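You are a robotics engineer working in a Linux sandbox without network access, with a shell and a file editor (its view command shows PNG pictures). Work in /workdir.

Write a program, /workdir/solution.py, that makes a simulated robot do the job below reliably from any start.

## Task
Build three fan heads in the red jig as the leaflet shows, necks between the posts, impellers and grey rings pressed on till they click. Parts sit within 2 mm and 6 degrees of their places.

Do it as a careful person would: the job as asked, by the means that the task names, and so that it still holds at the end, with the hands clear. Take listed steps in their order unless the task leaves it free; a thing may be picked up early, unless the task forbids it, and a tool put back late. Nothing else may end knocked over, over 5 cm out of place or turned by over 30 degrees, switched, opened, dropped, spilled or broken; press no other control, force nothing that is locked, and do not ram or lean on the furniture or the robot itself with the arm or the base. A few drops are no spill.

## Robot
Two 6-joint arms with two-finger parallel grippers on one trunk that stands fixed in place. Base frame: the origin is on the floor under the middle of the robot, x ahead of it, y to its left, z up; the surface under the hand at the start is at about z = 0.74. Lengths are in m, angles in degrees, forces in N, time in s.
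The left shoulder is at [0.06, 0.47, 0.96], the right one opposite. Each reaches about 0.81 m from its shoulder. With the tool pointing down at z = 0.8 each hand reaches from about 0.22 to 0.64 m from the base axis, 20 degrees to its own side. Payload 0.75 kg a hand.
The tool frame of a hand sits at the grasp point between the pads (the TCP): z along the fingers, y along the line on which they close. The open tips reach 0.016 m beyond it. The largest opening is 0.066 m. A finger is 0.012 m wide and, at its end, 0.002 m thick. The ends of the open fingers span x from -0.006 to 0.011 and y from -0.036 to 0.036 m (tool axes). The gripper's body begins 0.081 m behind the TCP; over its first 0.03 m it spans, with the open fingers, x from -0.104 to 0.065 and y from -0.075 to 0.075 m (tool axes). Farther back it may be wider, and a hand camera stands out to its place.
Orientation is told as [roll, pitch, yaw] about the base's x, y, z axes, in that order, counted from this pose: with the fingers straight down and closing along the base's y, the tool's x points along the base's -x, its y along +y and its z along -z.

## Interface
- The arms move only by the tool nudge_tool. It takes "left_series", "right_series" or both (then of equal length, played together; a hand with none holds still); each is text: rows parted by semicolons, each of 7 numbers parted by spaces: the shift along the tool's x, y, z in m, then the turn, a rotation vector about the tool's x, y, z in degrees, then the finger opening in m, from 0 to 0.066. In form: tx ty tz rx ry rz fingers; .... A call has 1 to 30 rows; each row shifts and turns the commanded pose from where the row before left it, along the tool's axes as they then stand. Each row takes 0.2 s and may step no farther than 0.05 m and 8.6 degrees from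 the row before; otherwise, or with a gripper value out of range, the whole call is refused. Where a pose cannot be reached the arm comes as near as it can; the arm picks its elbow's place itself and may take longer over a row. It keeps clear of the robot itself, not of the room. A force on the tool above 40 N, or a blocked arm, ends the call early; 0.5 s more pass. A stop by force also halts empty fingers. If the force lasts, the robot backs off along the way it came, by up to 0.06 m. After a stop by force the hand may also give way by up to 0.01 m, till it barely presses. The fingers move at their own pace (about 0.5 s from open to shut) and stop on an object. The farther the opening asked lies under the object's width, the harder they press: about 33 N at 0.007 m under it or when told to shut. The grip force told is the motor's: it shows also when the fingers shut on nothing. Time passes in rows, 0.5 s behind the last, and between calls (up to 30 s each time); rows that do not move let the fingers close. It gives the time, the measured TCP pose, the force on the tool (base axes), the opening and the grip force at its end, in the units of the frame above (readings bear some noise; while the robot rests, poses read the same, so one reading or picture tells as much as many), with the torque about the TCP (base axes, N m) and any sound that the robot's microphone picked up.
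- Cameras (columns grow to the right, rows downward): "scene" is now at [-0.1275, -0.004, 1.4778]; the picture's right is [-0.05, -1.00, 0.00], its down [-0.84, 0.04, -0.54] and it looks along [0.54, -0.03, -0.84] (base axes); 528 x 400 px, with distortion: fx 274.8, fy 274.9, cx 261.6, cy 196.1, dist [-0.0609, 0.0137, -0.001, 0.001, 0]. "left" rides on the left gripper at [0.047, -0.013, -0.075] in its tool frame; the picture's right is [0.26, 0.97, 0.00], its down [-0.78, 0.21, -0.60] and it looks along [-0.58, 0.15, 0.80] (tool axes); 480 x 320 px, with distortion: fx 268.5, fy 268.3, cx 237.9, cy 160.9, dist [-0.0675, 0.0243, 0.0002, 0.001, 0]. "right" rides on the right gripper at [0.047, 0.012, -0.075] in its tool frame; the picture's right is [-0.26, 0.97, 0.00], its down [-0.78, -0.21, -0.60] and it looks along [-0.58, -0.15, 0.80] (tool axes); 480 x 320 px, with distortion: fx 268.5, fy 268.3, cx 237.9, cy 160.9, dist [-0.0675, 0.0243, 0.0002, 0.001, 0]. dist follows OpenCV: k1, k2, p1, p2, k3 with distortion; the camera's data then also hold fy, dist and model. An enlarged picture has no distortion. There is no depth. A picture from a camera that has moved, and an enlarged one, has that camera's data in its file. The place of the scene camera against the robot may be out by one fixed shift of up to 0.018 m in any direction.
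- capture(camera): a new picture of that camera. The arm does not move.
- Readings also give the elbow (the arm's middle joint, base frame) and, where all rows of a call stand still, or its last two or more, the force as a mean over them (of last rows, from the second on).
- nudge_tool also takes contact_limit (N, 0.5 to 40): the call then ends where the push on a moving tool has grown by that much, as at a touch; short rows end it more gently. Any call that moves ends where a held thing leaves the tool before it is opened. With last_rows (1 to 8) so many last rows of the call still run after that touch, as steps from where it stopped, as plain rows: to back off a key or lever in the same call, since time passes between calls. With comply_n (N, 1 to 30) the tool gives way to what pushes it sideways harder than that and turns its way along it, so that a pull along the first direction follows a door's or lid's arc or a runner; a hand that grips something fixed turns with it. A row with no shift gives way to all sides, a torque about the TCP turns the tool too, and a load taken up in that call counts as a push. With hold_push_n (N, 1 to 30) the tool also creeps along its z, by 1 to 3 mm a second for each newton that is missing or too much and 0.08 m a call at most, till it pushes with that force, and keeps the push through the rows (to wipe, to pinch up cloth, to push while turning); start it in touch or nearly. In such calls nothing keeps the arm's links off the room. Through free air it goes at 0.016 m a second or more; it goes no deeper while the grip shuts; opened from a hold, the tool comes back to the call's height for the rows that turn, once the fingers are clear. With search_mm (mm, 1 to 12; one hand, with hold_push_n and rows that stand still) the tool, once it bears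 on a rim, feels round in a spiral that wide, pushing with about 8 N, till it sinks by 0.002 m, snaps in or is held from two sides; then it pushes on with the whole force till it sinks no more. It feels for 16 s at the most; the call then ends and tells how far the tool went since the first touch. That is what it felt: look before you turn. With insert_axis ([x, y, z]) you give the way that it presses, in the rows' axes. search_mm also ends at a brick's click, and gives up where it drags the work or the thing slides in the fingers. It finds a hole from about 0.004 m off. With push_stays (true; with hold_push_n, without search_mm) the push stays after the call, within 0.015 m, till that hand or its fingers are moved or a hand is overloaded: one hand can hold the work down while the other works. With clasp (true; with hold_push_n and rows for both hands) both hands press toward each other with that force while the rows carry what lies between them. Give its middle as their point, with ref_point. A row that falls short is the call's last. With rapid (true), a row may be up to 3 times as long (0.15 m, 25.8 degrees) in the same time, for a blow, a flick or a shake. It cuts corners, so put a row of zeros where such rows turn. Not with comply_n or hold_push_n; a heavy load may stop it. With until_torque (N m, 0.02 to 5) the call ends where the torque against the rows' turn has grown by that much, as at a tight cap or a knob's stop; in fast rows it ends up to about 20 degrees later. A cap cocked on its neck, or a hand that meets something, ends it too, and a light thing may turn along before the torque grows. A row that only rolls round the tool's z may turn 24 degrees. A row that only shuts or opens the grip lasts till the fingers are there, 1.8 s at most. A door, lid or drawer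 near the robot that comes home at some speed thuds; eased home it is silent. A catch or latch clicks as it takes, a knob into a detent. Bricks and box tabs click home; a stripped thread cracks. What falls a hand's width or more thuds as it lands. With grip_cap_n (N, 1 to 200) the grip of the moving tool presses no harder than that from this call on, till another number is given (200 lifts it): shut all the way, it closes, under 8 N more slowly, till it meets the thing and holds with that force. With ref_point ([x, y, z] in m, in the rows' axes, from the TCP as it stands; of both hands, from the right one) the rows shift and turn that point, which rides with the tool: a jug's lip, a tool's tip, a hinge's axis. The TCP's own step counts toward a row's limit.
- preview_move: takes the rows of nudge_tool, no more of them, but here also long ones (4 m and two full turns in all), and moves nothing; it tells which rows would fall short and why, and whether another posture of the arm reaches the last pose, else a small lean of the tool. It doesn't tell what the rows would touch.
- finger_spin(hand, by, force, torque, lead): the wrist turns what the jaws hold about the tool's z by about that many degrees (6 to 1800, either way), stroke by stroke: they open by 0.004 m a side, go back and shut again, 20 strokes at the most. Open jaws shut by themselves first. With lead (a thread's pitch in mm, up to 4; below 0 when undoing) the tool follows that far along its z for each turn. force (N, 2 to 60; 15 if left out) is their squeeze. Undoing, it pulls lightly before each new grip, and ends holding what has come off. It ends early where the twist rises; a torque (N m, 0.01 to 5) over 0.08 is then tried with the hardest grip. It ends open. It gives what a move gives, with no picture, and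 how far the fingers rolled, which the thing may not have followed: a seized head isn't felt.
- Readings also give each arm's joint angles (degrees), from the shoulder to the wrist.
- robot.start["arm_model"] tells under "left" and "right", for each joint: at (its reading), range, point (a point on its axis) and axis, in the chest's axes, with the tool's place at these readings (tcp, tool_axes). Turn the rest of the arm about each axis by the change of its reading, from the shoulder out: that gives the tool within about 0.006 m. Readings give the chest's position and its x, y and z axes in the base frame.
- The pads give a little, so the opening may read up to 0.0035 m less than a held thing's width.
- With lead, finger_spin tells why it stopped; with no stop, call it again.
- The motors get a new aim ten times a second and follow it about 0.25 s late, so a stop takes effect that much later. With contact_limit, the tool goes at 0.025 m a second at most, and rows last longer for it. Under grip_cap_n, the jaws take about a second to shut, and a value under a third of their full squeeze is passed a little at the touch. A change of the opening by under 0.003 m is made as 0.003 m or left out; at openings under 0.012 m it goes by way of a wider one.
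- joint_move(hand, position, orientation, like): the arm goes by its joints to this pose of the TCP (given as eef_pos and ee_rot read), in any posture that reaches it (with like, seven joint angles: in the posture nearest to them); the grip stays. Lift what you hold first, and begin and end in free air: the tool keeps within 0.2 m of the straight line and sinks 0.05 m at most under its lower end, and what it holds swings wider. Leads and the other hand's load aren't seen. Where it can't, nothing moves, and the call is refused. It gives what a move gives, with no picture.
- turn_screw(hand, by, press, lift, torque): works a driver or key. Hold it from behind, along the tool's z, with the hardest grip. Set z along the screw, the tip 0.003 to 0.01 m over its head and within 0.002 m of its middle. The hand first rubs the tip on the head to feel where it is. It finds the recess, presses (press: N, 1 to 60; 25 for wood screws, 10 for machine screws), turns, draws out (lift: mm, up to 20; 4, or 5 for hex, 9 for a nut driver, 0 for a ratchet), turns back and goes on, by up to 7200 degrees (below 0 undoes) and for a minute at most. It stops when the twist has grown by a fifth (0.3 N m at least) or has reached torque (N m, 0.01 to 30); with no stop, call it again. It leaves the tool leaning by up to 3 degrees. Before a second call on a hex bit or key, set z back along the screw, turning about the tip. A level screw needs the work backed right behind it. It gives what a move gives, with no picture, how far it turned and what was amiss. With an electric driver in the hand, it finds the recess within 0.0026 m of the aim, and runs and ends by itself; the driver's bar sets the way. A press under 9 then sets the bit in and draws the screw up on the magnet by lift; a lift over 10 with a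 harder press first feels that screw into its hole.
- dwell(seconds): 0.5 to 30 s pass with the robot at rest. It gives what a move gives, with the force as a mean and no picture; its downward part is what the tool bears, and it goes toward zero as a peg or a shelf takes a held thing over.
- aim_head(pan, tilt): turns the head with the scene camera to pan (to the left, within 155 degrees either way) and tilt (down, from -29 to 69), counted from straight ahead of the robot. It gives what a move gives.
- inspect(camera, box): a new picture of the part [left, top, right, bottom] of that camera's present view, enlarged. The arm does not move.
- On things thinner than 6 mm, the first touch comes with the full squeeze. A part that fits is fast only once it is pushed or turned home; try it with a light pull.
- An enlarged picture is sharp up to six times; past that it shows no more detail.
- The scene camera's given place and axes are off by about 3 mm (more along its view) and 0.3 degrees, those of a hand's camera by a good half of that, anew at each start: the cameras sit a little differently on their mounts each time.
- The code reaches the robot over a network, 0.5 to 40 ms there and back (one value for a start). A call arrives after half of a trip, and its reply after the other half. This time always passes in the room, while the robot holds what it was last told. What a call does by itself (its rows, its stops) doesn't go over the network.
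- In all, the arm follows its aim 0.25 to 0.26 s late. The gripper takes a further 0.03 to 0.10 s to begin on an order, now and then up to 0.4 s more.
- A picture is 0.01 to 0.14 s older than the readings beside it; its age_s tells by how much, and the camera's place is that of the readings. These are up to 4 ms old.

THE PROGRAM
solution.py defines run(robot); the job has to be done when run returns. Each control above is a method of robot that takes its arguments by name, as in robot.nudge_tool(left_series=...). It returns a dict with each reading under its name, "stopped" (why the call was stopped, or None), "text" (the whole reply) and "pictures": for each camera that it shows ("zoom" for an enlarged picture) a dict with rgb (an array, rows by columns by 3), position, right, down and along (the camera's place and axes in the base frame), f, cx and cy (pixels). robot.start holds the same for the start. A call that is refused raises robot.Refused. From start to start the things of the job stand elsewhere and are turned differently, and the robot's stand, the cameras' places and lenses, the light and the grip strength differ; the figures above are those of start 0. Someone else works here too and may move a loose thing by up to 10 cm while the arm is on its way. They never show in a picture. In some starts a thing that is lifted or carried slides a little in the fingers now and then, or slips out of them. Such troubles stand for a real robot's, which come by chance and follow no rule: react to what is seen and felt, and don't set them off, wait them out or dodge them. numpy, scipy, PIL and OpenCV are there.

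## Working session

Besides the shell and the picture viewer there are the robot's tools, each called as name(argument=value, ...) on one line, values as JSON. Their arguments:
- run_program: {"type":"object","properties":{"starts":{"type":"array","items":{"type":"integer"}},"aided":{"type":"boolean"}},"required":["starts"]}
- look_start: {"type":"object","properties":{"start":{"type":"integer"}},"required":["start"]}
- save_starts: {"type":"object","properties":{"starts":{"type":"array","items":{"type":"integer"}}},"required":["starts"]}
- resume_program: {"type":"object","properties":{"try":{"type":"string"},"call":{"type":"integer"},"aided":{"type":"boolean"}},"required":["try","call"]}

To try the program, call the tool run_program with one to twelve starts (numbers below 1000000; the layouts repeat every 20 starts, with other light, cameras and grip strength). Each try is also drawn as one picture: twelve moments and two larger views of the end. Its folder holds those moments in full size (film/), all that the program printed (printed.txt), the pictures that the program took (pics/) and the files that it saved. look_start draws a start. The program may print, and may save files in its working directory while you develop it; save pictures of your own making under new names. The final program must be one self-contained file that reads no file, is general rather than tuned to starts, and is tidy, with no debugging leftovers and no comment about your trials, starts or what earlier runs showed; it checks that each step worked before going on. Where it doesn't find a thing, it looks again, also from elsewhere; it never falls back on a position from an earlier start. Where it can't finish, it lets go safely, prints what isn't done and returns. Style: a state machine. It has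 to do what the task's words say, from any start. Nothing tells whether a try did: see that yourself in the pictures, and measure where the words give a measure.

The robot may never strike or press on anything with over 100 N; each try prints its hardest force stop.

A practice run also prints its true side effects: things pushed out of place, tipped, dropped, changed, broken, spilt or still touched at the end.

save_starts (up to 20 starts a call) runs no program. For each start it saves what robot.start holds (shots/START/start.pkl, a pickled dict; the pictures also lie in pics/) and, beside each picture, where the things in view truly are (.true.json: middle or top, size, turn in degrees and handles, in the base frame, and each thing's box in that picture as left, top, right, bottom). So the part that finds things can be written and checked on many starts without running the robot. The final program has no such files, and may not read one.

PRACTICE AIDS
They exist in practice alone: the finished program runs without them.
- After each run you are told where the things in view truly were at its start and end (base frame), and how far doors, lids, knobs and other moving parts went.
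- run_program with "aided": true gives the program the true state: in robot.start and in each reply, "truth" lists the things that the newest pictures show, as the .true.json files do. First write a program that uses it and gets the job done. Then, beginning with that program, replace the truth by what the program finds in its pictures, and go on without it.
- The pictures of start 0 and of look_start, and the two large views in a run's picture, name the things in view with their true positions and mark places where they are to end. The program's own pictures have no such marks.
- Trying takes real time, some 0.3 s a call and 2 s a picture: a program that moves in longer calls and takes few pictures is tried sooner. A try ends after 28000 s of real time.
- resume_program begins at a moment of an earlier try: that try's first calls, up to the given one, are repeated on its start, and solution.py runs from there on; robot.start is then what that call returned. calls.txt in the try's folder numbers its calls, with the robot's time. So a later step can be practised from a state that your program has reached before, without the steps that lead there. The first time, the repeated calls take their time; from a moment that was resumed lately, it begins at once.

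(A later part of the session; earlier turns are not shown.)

```bash
cd /workdir && ls runs | tail -8 && wc -l src/*.py
```

```text
027_start58
027_start71
027_start74
028_start52
028_start59
028_start60
028_start76
028_start94
  160 src/a_geometry.py
  127 src/b_shapes.py
  234 src/c_vision.py
  198 src/d_arm.py
  133 src/e_bench.py
   82 src/f_plan.py
  496 src/g_job.py
 1430 total
```

```bash
cd /workdir && cat src/g_job.py
```

```text
# ---------------------------------------------------------------- the job

PATIENCE = 90  # states that one part of one head may take
HEAD_AIMS = (0, 45), (12, 40), (-12, 52)
SEARCH_SIZES = {0: 13, 1: 49}  # places to look at, by the number of searches made in vain
FINGERTIPS = Pose(GRIP_POINT)


class Job:
    """The state machine.  Each state is a method that does one step, checks it and returns the next state."""

    def __init__(self, robot):
        self.robot, self.bench = robot, Bench(robot)
        self.arms = [Arm(robot, name) for name in ("left", "right")]
        self.seats, self.wanted = list(range(len(SEATS))), None
        self.spent, self.searches, self.lookouts = Counter(), Counter(), []
        self.arm, self.carry, self.part = self.arms[0], None, None
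        self.target, self.hover = None, 0.0  # the axis that the part goes down, and the height to centre it at
        self.held, self.best_match = None, 0.0  # the part's pose in the tool, and how well it has been seen there

    def run(self):
        state = self.begin
        while state and self.spent[self.wanted] < PATIENCE + 20:
            self.spent[self.wanted] += 1
            try:
                state = self.abandon() if self.spent[self.wanted] == PATIENCE else state()
            except (Stopped, self.robot.Refused) as reason:
                state = self.setback(f"a move was cut short: {reason}", self.recover)
        missing = [f"{kind.name} of head {seat + 1}" for kind, seat in self.bench.missing(range(len(SEATS)))]
        print("Not done: " + ", ".join(missing) if missing else "All three fan heads are built.")

    def setback(self, what, state):
        print(f"{self.wanted[0].name}, head {self.wanted[1] + 1}: {what}" if self.wanted else what)
        return state

    # -- looking

    def gripper(self):
        return gripper_shape(self.arm.width), self.arm.tool

    def surroundings(self):
        return self.bench.things(self.part.pose.p, self.part, 110) + [self.gripper()]

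    def sight(self, picture, doubt, enough=0.0, radius=0.0, turn=0.0):
        """Fits the part to a picture, round where it is thought to be."""
        part, others = self.part, self.surroundings()
        if part.kind is not MOTOR:
            return fit_anyhow(picture, part.kind, part.pose, doubt, others, enough, radius, turn)
        pose = Fit(picture, MOTOR.shape, part.pose, doubt, others, 1.5 * radius).pose
        corners = pose @ BOSS_TOP @ grid((-15, 16), (-15, 16), 0, 30)
        return fit_motor(enlarge(self.robot, self.arm.name, picture, corners), pose, others)

    def register(self, picture):
        """Corrects the arm's idea of its place by the jig."""
        others = [self.gripper()] + [part.thing for part in self.bench.parts if part is self.part or part.seat is not None]
        fit = Fit(picture, JIG, Pose(), [1.5, 1.5, 1.5, 0.3, 0.3, 0.3], others, radius=3)
        if fit.match > 0.6 and fit.count > 30:
            self.arm.drift = fit.pose.inverse() @ self.arm.drift
            picture.camera = self.arm.tool @ self.arm.mount

    def grips(self):
        """Whether the fingers are shut on something as wide as the part."""
        return self.arm.opening == 0 and abs(self.arm.width + 1.6 - 2 * self.part.kind.grip_radius) < 3.5

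    def watch(self, over_jig=True):
        """Measures how the part sits in the fingers and where it is; False if it is not seen there."""
        arm, part = self.arm, self.part
        picture, part.pose = arm.picture(), arm.tool @ self.held
        fit = self.sight(picture, [0.5, 0.5, 0.3, 1, 1, 2], max(0.5, 0.8 * self.best_match))
        if fit.match < 0.4 or not self.grips():
            return False
        part.pose, self.held = fit.pose, arm.tool.inverse() @ fit.pose
        self.best_match = fit.match
        if over_jig:
            self.register(picture)
            part.pose = arm.tool @ self.held
        return True

    def askew(self):
        """Whether the part has slid too far in the fingers to be fitted as planned."""
        kind = self.part.kind
        planned = self.carry.last_tool.inverse() @ self.carry.goal
        shift = np.linalg.norm(self.held @ (0, 0, kind.grip_height) - GRIP_POINT)
        return shift > 5 or (planned.inverse() @ self.held).tilt > 9

    def accept(self):
        """Notes the part as done if it lies as it should in its seat, and has clicked if it is of that sort."""
        part, kind = self.part, self.part.kind
        home = SEATS[part.seat].raised(kind.seated)
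        (x, y, z), turn = part.pose.p - home.p, part.pose.yaw if kind is BARREL else 0
        fits = np.hypot(x, y) < 2 and abs(z) < kind.leeway and max(part.pose.tilt, abs(turn)) < 4
        part.done = fits and (part.clicked or not kind.clicks)
        if part.done:
            part.pose = Pose(home.p + (x, y, 0), rotation(z=part.pose.yaw))
        return part.done

    # -- moving

    def use(self, arm):
        """Gives the bench to one arm."""
        self.park(*(other for other in self.arms if other is not arm))
        self.arm, arm.drift, arm.trim, arm.yaw_slack = arm, Pose(), np.zeros(6), 2.0

    def travel(self, goal, arm=None, **options):
        """Moves a hand over whatever is in the way: high when it is empty, low and slowly when it carries."""
        arm, carrying = arm or self.arm, self.held and not arm
        body = gripper_skin(arm.width if carrying else 66)[::2]
        if carrying:
            body = np.vstack([body, self.held @ self.part.kind.outline])
        floor, but, stride = (4.0, self.part, 24) if carrying else (70.0, None, 43)
        arm.follow(arm.route(goal, lambda tool: self.bench.rise(tool @ body, floor, but), stride), rest=1, **options)

    def look_down(self, place, height):
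        """Brings a hand's camera over a place, if one can get there."""
        views = [(arm, Pose((*place[:2], height), leaning(arm.bearing(place) + turn, tilt)))
                 for tilt in (36, 48) for turn in (20, -20, 45, -45)
                 for arm in sorted(self.arms, key=lambda arm: arm is not self.arm)]
        for arm, view in views:
            if arm.reaches(view):
                self.use(arm)
                self.travel(view, opening=66.0)
                return True
        return False

    def park(self, *arms):
        for arm in arms:
            if np.abs(arm.joints - arm.home).max() > 5:
                self.travel(arm.tool_at(arm.home), arm, opening=66.0)

    def bear_down(self, place, push):
        """Pushes the held part down with that many newtons, and steers it toward the place."""
        self.arm.step(self.held, place.raised((self.arm.tool @ self.held).p[2]), push=push, rest=1)

    def let_go(self):
        arm, part = self.arm, self.part
        part.pose, self.held = arm.tool @ self.held, None
        arm.drive(opening=part.kind.opening, rest=2)
        arm.go(arm.tool.raised(15), arm.tool.raised(35), rest=1)

    # -- states: getting ready

    def begin(self):
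        """Clears the view and finds the jig."""
        for arm in self.arms:
            arm.jump(arm.home)
        if not any(self.bench.find_jig(*aim) for aim in HEAD_AIMS):
            return self.setback("the jig is not to be seen", self.finish)
        return self.calibrate

    def calibrate(self):
        """Learns how each arm errs from views of the jig and of its own fingers."""
        for self.arm in self.arms:
            self.arm.base, self.arm.offsets = self.bench.base, np.zeros(6)
            learnt = self.study_jig()
            self.park(self.arm)
            if not learnt:
                self.spent[None] += PATIENCE // 4
                return self.setback(f"the {self.arm.name} hand does not see the jig well", self.begin)
        return self.survey

    def study_jig(self):
        arm, sightings, mounts = self.arm, [], []
        for y, back, height, turn, tilt, opening in ((95, 40, 130, 25, 40, 66), (0, 140, 140, 45, 50, 66), (95, 0, 80, 15, 30, 45),
                                                     (48, 60, 100, 55, 38, 45), (95, 60, 110, -25, 40, 66), (48, 20, 80, -18, 30, 55)):
            above = np.array([0, y * arm.side, height])
            bearing = arm.bearing(above)
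            views = (Pose(above - rotation(z=bearing)[:, 0] * distance, leaning(bearing + arm.side * turn, tilt))
                     for distance in range(back, 300, 5))
            view = next(filter(arm.reaches, views), None)
            if view is None:
                continue
            arm.follow(arm.route(view, lambda tool: max(0, 80 - tool.p[2]), 43), opening=opening, rest=2)
            picture = arm.picture()
            if sightings:
                jig = Fit(picture, JIG, Pose(), [25, 25, 15, 4, 4, 4], [self.gripper()], 12, slack=4)
            else:
                starts = [Pose().swung(view.p, rotation(z=yaw)) for yaw in range(-15, 16, 3)]
                jig = Fit(picture, JIG, Pose(), [25, 25, 15, 6, 6, 6], [self.gripper()], 40, starts, 8)
            fingers = Fit(picture, *self.gripper(), [1.5, 1.5, 1.5, 0.2, 0.2, 0.2], radius=3)
            if fingers.match > 0.6:
                mounts.append(arm.mount.step_to(fingers.pose.inverse() @ picture.camera))
            if jig.match > 0.7:
                sightings.append((arm.joints, jig.pose.inverse() @ picture.camera))
                arm.calibrate(sightings)
        if len(sightings) < 3 or not mounts:
            return False
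        arm.mount = arm.mount.moved(np.median(mounts, axis=0))
        arm.calibrate(sightings)
        return True

    def survey(self):
        """Looks over the bench.  A part that turns up after the start may lie at any height, so it is only a hint."""
        bench = self.bench
        self.park(*self.arms)
        found = bench.survey()
        if self.wanted is None:
            bench.parts += found
        self.lookouts = [(part.kind, part.pose.p) for part in found]
        for kind in filter(bench.lacks, LEAFLET_ORDER):
            start = bench.last_seen.get(kind, np.zeros(3))
            places = start + grid((-770, 771), (-770, 771), 0, 110)
            count = SEARCH_SIZES.get(self.searches[kind], 0)
            self.lookouts += [(kind, place) for place in places[np.argsort(apart(places, start))[:count]]]
            self.searches[kind] += 1
        return self.search

    def search(self):
        """Looks down with a hand at one place after another, for the parts that are lacking."""
        while self.lookouts:
            kind, place = self.lookouts[0]
            if self.bench.lacks(kind) and self.look_down(place, 125):
                stray = self.bench.sight_stray(self.arm.picture(), kind, place, self.gripper())
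                if stray:
                    self.part = stray
                    self.bench.parts.append(stray)
                    return self.gauge
            self.lookouts.pop(0)
        return self.choose

    def gauge(self):
        """Measures from three sides how a part lies that has strayed, or that is in doubt."""
        bench, part, views, pose, proof = self.bench, self.part, [], self.part.pose, 0.0
        for way in (0, 120, 240):
            if self.look_down(part.pose.p + rotation(z=way) @ (32, 0, 0), max(85, part.pose.p[2] + part.kind.height + 60)):
                picture = self.arm.picture()
                self.register(picture)
                views.append((picture, self.surroundings()))
                fit = self.sight(picture, [4, 4, 6, 3, 3, 10], 0.7, 6, 180)
                if fit.proof > proof:
                    pose, proof = fit.pose, fit.proof
        if part.kind is not MOTOR:
            pose, proof = triangulate(views, part.kind, pose)
        if part.seat is None:
            credible = pose.p[2] > MAT - 5 and bench.unexplained(part.kind, pose.p, part)
        else:
            credible = pose.p[2] > part.kind.seated - 5
        if credible and proof > 0.45:
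            part.pose = pose if pose.tilt > 4 else Pose(pose.p, rotation(z=pose.yaw))
            self.searches[part.kind] = 0
            if part.seat is not None:
                self.accept()
            return self.search
        if not self.lookouts:
            bench.lose(part)
            return self.setback("it is not where it should be", self.survey)
        bench.parts.remove(part)
        bench.mirages.append(part)
        return self.search

    def choose(self):
        """Picks the leaflet's next step, and a part and an arm for it."""
        bench = self.bench
        if not bench.missing(self.seats):
            return self.finish
        self.wanted = kind, seat = bench.missing(self.seats)[0]
        loose = sorted((part for part in bench.parts if part.kind is kind and part.seat is None),
                       key=lambda part: (part is not self.part, apart(part.pose.p, SEATS[seat].p)))
        parts = [bench.in_seat(seat, kind)] if bench.in_seat(seat, kind) else loose
        self.carry = next(filter(None, (plan_carry(bench, self.arms, part, seat) for part in parts)), None)
        if self.carry is None:
            return self.setback("none is found within reach", self.look_again)
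        self.part = self.carry.part
        self.use(self.carry.arm)
        return self.approach

    def look_again(self):
        """Turns the head for another view of the bench."""
        self.spent[self.wanted] += 15
        if self.spent[self.wanted] >= PATIENCE:
            return self.abandon
        self.park(*self.arms)
        first = self.spent[self.wanted] // 16 % len(HEAD_AIMS)
        if not any(self.bench.find_jig(*aim) for aim in HEAD_AIMS[first:] + HEAD_AIMS[:first]):
            return self.setback("the jig is not to be seen", self.finish)
        return self.survey

    # -- states: fetching a part

    def approach(self):
        """Looks at the part from above."""
        part = self.part
        self.travel(self.carry.first_tool.raised(45), opening=66.0)
        picture = self.arm.picture()
        if part.seat is not None:
            self.register(picture)
        fit = self.sight(picture, [8, 8, 1, 0.5, 0.5, 10], radius=16, turn=180)
        if fit.match < 0.5:
            self.bench.lose(part)
            return self.setback("it is not where it was", self.survey)
        turned = part.kind is BARREL and abs(wrapped(fit.pose.yaw - part.pose.yaw)) > 8
        moved = apart(fit.pose.p, part.pose.p) > 7
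        part.pose = fit.pose
        if part.seat is not None and self.accept():
            return self.choose
        return self.choose if moved or turned else self.grasp

    def grasp(self):
        """Brings the fingertips down round the part and shuts them."""
        arm, part, kind = self.arm, self.part, self.part.kind
        clear = kind.height - kind.grip_height + 9
        across = self.carry.first_tool.R[:, 1]
        way = np.r_[unit(UP - across * across[2]), 0, 0, 0]
        arm.go(self.carry.first_tool.moved(clear * way), opening=kind.opening, rest=1)
        fit = self.sight(arm.picture(), [2, 2, 1, 0.5, 0.5, 3], radius=4)
        if fit.match < 0.45:
            return self.approach
        part.pose = fit.pose
        self.carry.origin = part.pose, part.seat
        goal = (self.carry.first_tool @ FINGERTIPS).moved(-min(part.misses, 3) * way)
        arm.steer(FINGERTIPS, goal.moved(clear * way), 1.5, 4)
        arm.steer(FINGERTIPS, goal.moved(1.5 * way), 2.0, 2.5)
        arm.steer(FINGERTIPS, goal, 1.3, 0.7, 10)
        if np.linalg.norm(arm.error(FINGERTIPS, goal)[:3]) > 2.8 + part.misses:
            return self.setback("the fingers do not get round it", self.gauge)
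        arm.drive(opening=0.0, rest=3)
        self.held, self.best_match = arm.tool.inverse() @ part.pose, 0.7
        if not self.grips():
            part.misses += 1
            self.let_go()
            return self.setback("the fingers missed it", self.gauge)
        return self.lift

    def lift(self):
        self.part.seat, self.part.misses, self.arm.trim = None, 0, np.zeros(6)
        self.arm.go(self.arm.tool.raised(25), rest=1)
        if not self.watch(over_jig=False):
            return self.lose_sight
        return self.transport

    def transport(self):
        """Carries the part to a little above its goal."""
        arm, part, carry = self.arm, self.part, self.carry
        if self.askew() and carry.origin[1] is None:
            carry.turn_back()
        if carry.seat is None:
            self.travel(carry.last_tool.raised(14))
            return self.put_down
        below = self.bench.in_seat(carry.seat, SITS_ON.get(part.kind))
        yaw, arm.yaw_slack = (0, 0.5) if part.kind is BARREL else ((carry.last_tool @ self.held).yaw, 2.0)
        self.target = Pose((below.pose if below else carry.goal).p * (1, 1, 0), rotation(z=yaw))
        self.hover = part.kind.entry + 4
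        self.travel(self.target.raised(self.hover + 14) @ self.held.inverse())
        return self.align

    def put_down(self):
        """Stands the part on the bench, to be taken up anew."""
        arm, part, carry = self.arm, self.part, self.carry
        self.watch(over_jig=False)
        taken_at = (self.held.inverse() @ GRIP_POINT)[2]
        goal = (carry.last_tool @ FINGERTIPS).raised(taken_at - part.kind.grip_height)
        arm.step(FINGERTIPS, goal.raised(3))
        arm.step(FINGERTIPS, goal, push=2.5)
        self.let_go()
        part.pose = Pose((*part.pose.p[:2], carry.goal.p[2]), rotation(z=part.pose.yaw))
        return self.choose

    # -- states: fitting a part

    def align(self):
        """Centres the part just over what it goes into."""
        arm = self.arm
        for _ in range(2):
            if not self.watch():
                return self.lose_sight
            if self.askew() and self.carry.origin[1] is None:
                return self.setback("it has slid in the fingers", self.transport)
            arm.steer(self.held, self.target.raised(self.hover), 0.9, 1.5)
        error = arm.error(self.held, self.target)
        if np.hypot(*error[:2]) > 1.6 or abs(error[5]) > 5 * arm.yaw_slack:
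            return self.back_off("the arm does not settle")
        return self.lower

    def lower(self):
        """Lets the part down, a little at a time, till it rests on the one below."""
        arm, part, kind = self.arm, self.part, self.part.kind
        arm.clicks, push = 0, 2
        while push <= 8:
            height = (arm.tool @ self.held).p[2]
            part.seat = self.carry.seat if height < kind.mouth + 10 else None
            arm.step(self.held, self.target.raised(max(kind.seated, height - 6)), push=push, rest=1)
            if not self.watch():
                return self.lose_sight
            if part.pose.p[2] < kind.seated + kind.leeway and part.pose.tilt < 4:
                part.seat = self.carry.seat
                return self.press if kind.clicks and not part.clicked else self.settle
            if part.pose.p[2] > height - 1.5:
                push += 2 if apart(part.pose.p, self.target.p) < 1.8 else 4
        return self.back_off("it sticks")

    def back_off(self, why):
        """Lifts the part off whatever it has met, for another try."""
        height, self.part.seat = (self.arm.tool @ self.held).p[2], None
        self.hover = np.clip(height + 5, self.part.kind.mouth + 3, self.part.kind.entry + 6)
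        self.arm.go(self.arm.tool.raised(max(0, self.hover + 2 - height)), rest=1)
        self.carry.failures += 1
        if self.carry.failures < 4 or self.carry.origin[1] is not None:
            return self.setback(why, self.align)
        below = self.bench.in_seat(self.carry.seat, LEAFLET_ORDER[LEAFLET_ORDER.index(self.part.kind) - 1])
        if below:
            below.done = False
        self.carry.turn_back()
        return self.setback(f"{why}; it is put back", self.transport)

    def press(self):
        """Presses harder and harder till the click."""
        arm, part = self.arm, self.part
        for push in range(9, 34, 3):
            if arm.clicks or np.linalg.norm(arm.force) > 35:
                break
            self.bear_down(self.target, push)
            if push % 6 == 0 and not arm.clicks:
                if not (self.watch() and part.pose.tilt < 5 and apart(part.pose.p, self.target.p) < 2.5):
                    break
        self.bear_down(self.target, 1)
        part.clicked = arm.clicks > 0
        return self.release

    def settle(self):
        """Presses the part home lightly, and nudges it to the middle of the seat."""
        middle = Pose(SEATS[self.part.seat].p, self.target.R)
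        self.bear_down(self.target, 7)
        for _ in range(6):
            self.bear_down(middle, 1)
            if apart((self.arm.tool @ self.held).p, middle.p) < 0.6:
                break
        return self.release

    def release(self):
        self.let_go()
        self.arm.drive(opening=66.0, rest=2)
        return self.verify

    def verify(self):
        """Looks whether the part is home; if it is not, it will be taken up again."""
        picture = self.arm.picture()
        self.register(picture)
        fit = self.sight(picture, [1, 1, 0.5, 1, 1, 3], 0.6)
        if fit.match > 0.45:
            self.part.pose = fit.pose
            if self.accept():
                return self.choose
        return self.setback("it does not look home", self.gauge)

    # -- states: mishaps and the end

    def lose_sight(self):
        """The part is not seen in the fingers: it is put back if it is still felt there."""
        if not self.grips():
            return self.setback("it slipped out of the fingers", self.recover)
        if self.part.seat is not None:
            return self.release
        self.carry.turn_back()
        return self.setback("it is not seen in the fingers", self.transport)

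    def recover(self):
        """Lifts the hand clear after a stop, and goes on from what it then holds."""
        arm, part = self.arm, self.part
        fitting = self.held and part.seat is not None
        if fitting:
            part.clicked |= arm.clicks > 0
            if part.clicked or (arm.tool @ self.held).p[2] < part.kind.seated + part.kind.leeway:
                self.let_go()
            else:
                part.seat = None
        for stopped in (arm for arm in self.arms if not arm.in_step):
            stopped.go(stopped.tool.raised(np.clip(120 - stopped.tool.p[2], 0, 15 if fitting else 45)))
            stopped.jump(stopped.command)
        if self.wanted is None:
            return self.begin
        if self.held and self.grips():
            return self.transport
        if self.held:
            part.pose, self.held, seat = arm.tool @ self.held, None, self.carry.seat
            if seat is not None and apart(part.pose.p, SEATS[seat].p) < 12:
                part.pose, part.seat = SEATS[seat].raised(part.kind.seated), seat
            else:
                self.bench.lose(part)
        self.travel(arm.tool.raised(max(0, 100 - arm.tool.p[2])))
        arm.drive(opening=66.0, rest=3)
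        return self.gauge if part in self.bench.parts and not part.done else self.survey

    def abandon(self):
        """Gives up the head in hand, after putting down what the fingers hold."""
        if self.wanted is None:
            return self.finish
        self.seats = [seat for seat in self.seats if seat != self.wanted[1]]
        if not self.held:
            return self.choose
        self.carry.turn_back()
        return self.transport if self.part.seat is None and self.carry.seat is None else self.release

    def finish(self):
        self.park(*self.arms)
        return None
```

```bash
cd /workdir && cat src/a_geometry.py src/b_shapes.py
```

```text
from collections import Counter

import cv2
import numpy as np
from scipy.ndimage import gaussian_filter1d, maximum_filter1d
from scipy.optimize import least_squares
from scipy.spatial import ConvexHull
from scipy.spatial.transform import Rotation

UP = np.array([0.0, 0.0, 1.0])


# ---------------------------------------------------------------- geometry

def rotation(x=0.0, y=0.0, z=0.0):
    """Matrix of a rotation vector."""
    return cv2.Rodrigues(np.radians([x, y, z]))[0]


def wrapped(angle):
    return (angle + 180.0) % 360.0 - 180.0


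def unit(v):
    return v / (np.linalg.norm(v, axis=-1, keepdims=True) + 1e-12)


def apart(a, b):
    """Level distance between two points."""
    return np.linalg.norm(np.subtract(a, b)[..., :2], axis=-1)


class Pose:
    """A place and a turn; `a @ b` chains poses or carries points."""

    def __init__(self, p=(0, 0, 0), R=np.eye(3)):
        self.p, self.R = np.array(p, float), R

    def __matmul__(self, other):
        if isinstance(other, Pose):
            return Pose(self @ other.p, self.R @ other.R)
        return np.asarray(other, float) @ self.R.T + self.p

    def inverse(self):
        return Pose(-self.p @ self.R, self.R.T)

    def moved(self, step):
        """Shifted by step[:3] and turned about its own origin by step[3:], in the outer axes."""
        return Pose(self.p + step[:3], rotation(*step[3:]) @ self.R)

    def swung(self, point, turn):
        """Turned about a point, in the outer axes."""
        return Pose(point + turn @ (self.p - point), turn @ self.R)

    def raised(self, height):
        return Pose(self.p + height * UP, self.R)

    def step_to(self, other):
        turn = Rotation.from_matrix(other.R @ self.R.T).as_rotvec(degrees=True)
        return np.r_[other.p - self.p, turn]

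    @property
    def tilt(self):
        return np.degrees(np.arccos(np.clip(self.R[2, 2], -1, 1)))

    @property
    def yaw(self):
        return np.degrees(np.arctan2(self.R[1, 0] - self.R[0, 1], self.R[0, 0] + self.R[1, 1]))


class Tube:
    """A solid ring about the z axis."""

    def __init__(self, inner, outer, bottom, top):
        self.inner, self.outer, self.bottom, self.top = inner or -99.0, outer, bottom, top

    def distance(self, points):
        r, z = np.hypot(points[..., 0], points[..., 1]), points[..., 2]
        return np.maximum(np.maximum(r - self.outer, self.inner - r), np.maximum(z - self.top, self.bottom - z))

    def blocks(self, eye, points, margin):
        """Which sight lines from the points to the eye pass through the solid, grown by margin."""
        ray = eye - points + 1e-9
        ends = (np.array([[self.bottom - margin], [self.top + margin]]) - points[:, 2]) / ray[:, 2]
        first, last = np.clip(np.sort(ends, axis=0), 0, 1)
        nearest = -(points[:, :2] * ray[:, :2]).sum(1) / (ray[:, :2] ** 2).sum(1)
        r = [np.hypot(*(points[:, :2] + t[:, None] * ray[:, :2]).T)
             for t in (np.clip(nearest, first, last), first, last)]
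        return (last > first) & (r[0] < self.outer + margin) & (np.maximum(r[1], r[2]) > self.inner - margin)


class Hull:
    """The convex solid round some corners."""

    def __init__(self, corners):
        planes = np.unique(ConvexHull(corners).equations.round(6), axis=0)
        self.normals, self.offsets = planes[:, :3], planes[:, 3]

    def distance(self, points):
        return (points @ self.normals.T + self.offsets).max(-1)

    def blocks(self, eye, points, margin):
        outside = points @ self.normals.T + self.offsets - margin
        rate = (eye - points) @ self.normals.T + 1e-9
        crossing = -outside / rate
        first = np.where(rate < 0, crossing, 0).max(1).clip(0)
        return first < np.where(rate > 0, crossing, 1).min(1).clip(None, 1)


def box(xs, ys, zs):
    return Hull([(x, y, z) for x in xs for y in ys for z in zs])


# An edge is a table with a row for each sample point.  CONTRAST is the change of colour on crossing
# it to the left of its direction (zero: any change).  It shows only to an eye toward which FACE
# points by a cosine of LEAST or more.
POINT, TANGENT, CONTRAST, FACE, LEAST = slice(0, 3), slice(3, 6), slice(6, 9), slice(9, 12), 12
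BRIGHT, RED, BLUE, ANY = unit(np.array([[1.0, 1, 1], [1, -1, 0], [-1, 0, 1], [0, 0, 0]]))


def curve(points, contrast, wall=0, least=0.1):
    """An edge through the points.  With wall=1 (-1) the wall on its right (left) must face the eye."""
    points = np.asarray(points, float)
    tangents = unit(np.gradient(points, axis=0))
    face = wall * np.cross(tangents, UP) if wall else np.tile(UP, (len(points), 1))
    return np.c_[points, tangents, np.tile(contrast, (len(points), 1)), face, np.full(len(points), least)]


def circle(r, z, contrast, at=(0, 0), **sight):
    angles = np.linspace(0, 2 * np.pi, int(24 + 2.4 * r), endpoint=False)
    return curve(np.c_[at[0] + r * np.cos(angles), at[1] + r * np.sin(angles), z + 0 * angles], contrast, **sight)


def line(a, b, contrast, spacing=2.5, **sight):
    count = max(3, int(np.linalg.norm(np.subtract(a, b)) / spacing))
    return curve(np.linspace(a, b, count + 2)[1:-1], contrast, **sight)


def carried(edges, pose):
    edges = edges.copy()
    edges[:, POINT] = pose @ edges[:, POINT]
    edges[:, TANGENT] = edges[:, TANGENT] @ pose.R.T
    edges[:, FACE] = edges[:, FACE] @ pose.R.T
    return edges


class Shape:
    """Solids, which hide things and stand in the way, and the edges by which the shape is seen."""

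    def __init__(self, solids, edges):
        self.solids, self.edges = solids, np.vstack(edges)

    def distance(self, pose, points):
        local = pose.inverse() @ points
        return np.min([solid.distance(local) for solid in self.solids], axis=0)

    def hides(self, pose, eye, points, margin):
        back = pose.inverse()
        eye, points = back @ eye, back @ points
        return np.any([solid.blocks(eye, points, margin) for solid in self.solids], axis=0)


# ---------------------------------------------------------------- the things
# The world's origin is the middle seat of the jig, on the plate; x runs away from the posts.
# A part's origin is the middle of its foot.

JIG_HEIGHT = 750.0
MAT, TRAY, POST_HEIGHT = -9.7, -6.2, 36.5
SEATS = [Pose((0, y, 0)) for y in (95, 0, -95)]
ROOM = [box((-900, 900), (-900, -640), (MAT, 900)), box((230, 900), (-220, 220), (MAT, 300))]  # side wall, leaflet


def jig_shape():
    solids, edges = [box((-61.85, 45.15), (-145.1, 145.1), (MAT, 0))], []
    corners = np.array([(45.15, -145.1, 0), (45.15, 145.1, 0), (-61.85, 145.1, 0), (-61.85, -145.1, 0)])
    for a, b in zip(corners, np.roll(corners, -1, axis=0)):
        edges += [line(a, b, RED, 4, wall=-1, least=0.02), line(a - 8.3 * UP, b - 8.3 * UP, RED, 4, wall=1)]
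    edges += [circle(5.0, 1.4, -RED, (x, y)) for x in (34.2, -47.8) for y in (-47.55, 47.55)]
    for seat in SEATS:
        y = seat.p[1]
        edges += [circle(33.5, 3.95, BRIGHT, (0, y), wall=1, least=0.25)[::2],
                  circle(29.15, 3.0, -BRIGHT, (0, y), wall=-1, least=0.25)[::2]]
        solids += [box((-52, -36), (y + side * 9.5, y + side * 15.5), (0, POST_HEIGHT)) for side in (-1, 1)]
    return Shape(solids, edges)


def blade_edges():
    u = np.linspace(0.1, 0.9, 8)
    bow = u * (1 - u)
    lower = 8 + 13 * u, -54.9 + 8.3 * u - 14.4 * bow, 2.5 - 0.3 * u
    rim = 21 - 0.2 * u + 6.5 * bow, -46.6 * (1 - u), 2.3 + 9.3 * u
    upper = 20.8 - 12.8 * u, -19.7 * u - 15.5 * bow, 11.6 - 0.4 * u
    return [curve(np.c_[r * np.cos(np.radians(a + turn)), r * np.sin(np.radians(a + turn)), z], -BRIGHT, least=least)
            for turn in np.arange(7) * 360 / 7 for (r, a, z), least in ((lower, 0.85), (rim, 0.1), (upper, 0.85))]


def finger_edge(side, opening, back, front, outer):
    """A point of a finger's front or rear edge, inside or outside, that far back from its tip."""
    x = 8.3 + 0.19 * back if front else -1.4 - 0.36 * back
    y = min(2.7 + 0.48 * back, 27.5) if outer else 0.1 * back
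    return np.array([x, side * (opening / 2 + y), 16 - back])


def gripper_shape(opening):
    solids, edges = [], []
    for side in (-1, 1):
        corners = [finger_edge(side, opening, back, front, outer)
                   for back in (0, 52, 70) for front in (0, 1) for outer in (0, 1)]
        bulge = [finger_edge(side, opening, back, 1, outer) + (10, 0, 0) for back in (62, 80) for outer in (0, 1)]
        solids += [Hull(corners), Hull(corners[4:] + bulge)]
        for a, b, spacing in (((0, 1, 1), (30, 1, 1), 1.5), ((0, 0, 0), (0, 1, 0), 1), ((45, 0, 0), (0, 0, 0), 2)):
            edges.append(line(finger_edge(side, opening, *a), finger_edge(side, opening, *b),
                              side * BRIGHT, spacing, least=-1))
    return Shape(solids, edges)


def gripper_skin(opening):
    """Points on those faces of the gripper that can meet something."""
    points = [np.linspace(finger_edge(side, opening, back, 0, outer), finger_edge(side, opening, back, 1, outer), 5)
              for side in (-1, 1) for outer in (0, 1) for back in np.arange(0, 8.1, 0.6) ** 2]
    points += [np.linspace((x, -y, z), (x, y, z), y // 3)
               for x, y, z in ((-104, 22, -94), (-114, 22, -120), (-85, 22, -100), (-25, 75, -73), (-45, 15, -85))]
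    return np.vstack(points)


class Kind:
    """One kind of part.

    grip: radius and height at which the fingertips take it.  seated: the height of its foot in the
    finished head.  mouth: the height of its foot where it begins to engage; entry: where it begins to
    pass close by other parts.  period: the angle after which it looks the same, 0 if it is round.
    """

    def __init__(self, name, solids, edges, grip, seated, mouth, entry=0, period=0, clicks=False):
        self.name, self.shape, self.period, self.clicks = name, Shape(solids, edges), period, clicks
        self.grip_radius, self.grip_height = grip
        self.seated, self.mouth, self.entry = seated, mouth, max(mouth, entry)
        self.leeway = np.clip((mouth - seated) / 2, 2.2, 3.2)
        self.radius = max(solid.outer for solid in solids if isinstance(solid, Tube))
        self.height = max(solid.top for solid in solids if isinstance(solid, Tube))
        self.outline = np.vstack([self.shape.edges[::3, POINT], self.shape.edges[::3, POINT] * (1, 1, 0)])
        self.opening = min(66.0, 2 * self.grip_radius + 10)
        self.upright = [rotation(z=yaw) for yaw in (np.arange(4) * period / 4 if 0 < period < 360 else [0])]
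        self.aslant = [pose.R for turn in self.upright for pose in self.tilted(Pose(R=turn), 26)]

    def turned(self, pose, most=180):
        """The pose in all the turns that look different, up to so many degrees either way."""
        most = min(most, self.period / 2)
        return [pose @ Pose(R=rotation(z=yaw)) for yaw in np.arange(-most, most, 6.5)]

    def tilted(self, pose, *tilts):
        """The pose tilted about the part's middle, in all directions."""
        return [pose.swung(pose @ (0, 0, self.height / 2), rotation(*rotation(z=way) @ (tilt, 0, 0)))
                for tilt in tilts for way in range(0, 360, 45)]


JIG = jig_shape()
GRILLE = Kind("rear grille", [Tube(23.4, 28, 0, 12), Tube(23.4, 25.1, 12, 17), Tube(9.2, 12, 0, 11.3)],
              [circle(28.05, 11.9, BRIGHT), circle(25.2, 17, BRIGHT), circle(23.45, 17, -BRIGHT),
               circle(12, 11.9, BRIGHT), circle(9.2, 11.3, -BRIGHT)],
              grip=(28, 8.5), seated=0, mouth=4)
MOTOR = Kind("motor", [Tube(0, 9, 0, 19.4), Tube(0, 1.5, 20, 28)],
             [circle(8.55, 20, ANY), circle(3.6, 21, -BLUE)[::2], circle(1.2, 27.5, ANY)[::2],
              circle(9, 3.5, BRIGHT, wall=1, least=0.2), circle(9, 0.7, -BRIGHT, wall=1, least=0.2)],
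             grip=(9, 16.3), seated=3, mouth=12)
IMPELLER = Kind("impeller", [Tube(0, 7.9, 0, 15), Tube(0, 22, 0, 1.7)], [circle(7.9, 15.5, ANY)] + blade_edges(),
                grip=(8, 12.6), seated=24.3, mouth=32, period=360 / 7, clicks=True)
BARREL = Kind("barrel", [Tube(23.35, 28.5, 5.5, 31), Tube(25.55, 28.5, 0, 35.6), box((-50.5, -28), (-9, 9), (10, 26))],
              [circle(28.6, 36, BRIGHT), circle(25.55, 35.6, -BRIGHT), circle(23.35, 30.9, -BRIGHT),
               circle(23.35, 5.5, -BRIGHT)[::2], line((-28, 9, 26), (-44, 9, 26), BRIGHT, 1),
               line((-44, -9, 26), (-28, -9, 26), BRIGHT, 1)],
              grip=(28.5, 32), seated=12, mouth=17, entry=41, period=360)
CARRIER = Kind("circuit board carrier", [Tube(23.15, 25, 0, 7.9), Tube(0, 16.5, 0, 15.2)],
               [circle(25.1, 8.5, BRIGHT), circle(23.3, 8.5, -BRIGHT), circle(16.6, 16.5, BRIGHT),
                circle(15.2, 16.5, -BRIGHT)],
               grip=(16.5, 13), seated=43, mouth=48)
RING = Kind("grey ring", [Tube(21.85, 28.45, 5.2, 11.4), Tube(25.5, 28.45, 0, 11.8)],
            [circle(28.45, 12, BRIGHT), circle(21.85, 11.4, -BRIGHT), circle(21.85, 5.2, ANY)[::2]],
            grip=(28.4, 7.5), seated=48, mouth=51, clicks=True)
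LEAFLET_ORDER = (GRILLE, MOTOR, IMPELLER, BARREL, CARRIER, RING)
SITS_ON = {MOTOR: GRILLE, IMPELLER: MOTOR, BARREL: GRILLE, CARRIER: BARREL, RING: BARREL}

# The motor's details, which show only in an enlarged picture, about the middle of its brass boss.
BOSS_TOP = Pose((0, 0, 21.2))
MOTOR_FACE = Shape([], [circle(8.4, -1.2, ANY), circle(3.6, 0, -BLUE)])
SHAFT = Shape([], [circle(1.5, 0, ANY, wall=1, least=0), circle(1.5, 7, ANY, wall=-1, least=0), circle(0.7, 7.8, ANY)[::2]])
MOTOR_END = Shape([], [MOTOR_FACE.edges, SHAFT.edges])
```

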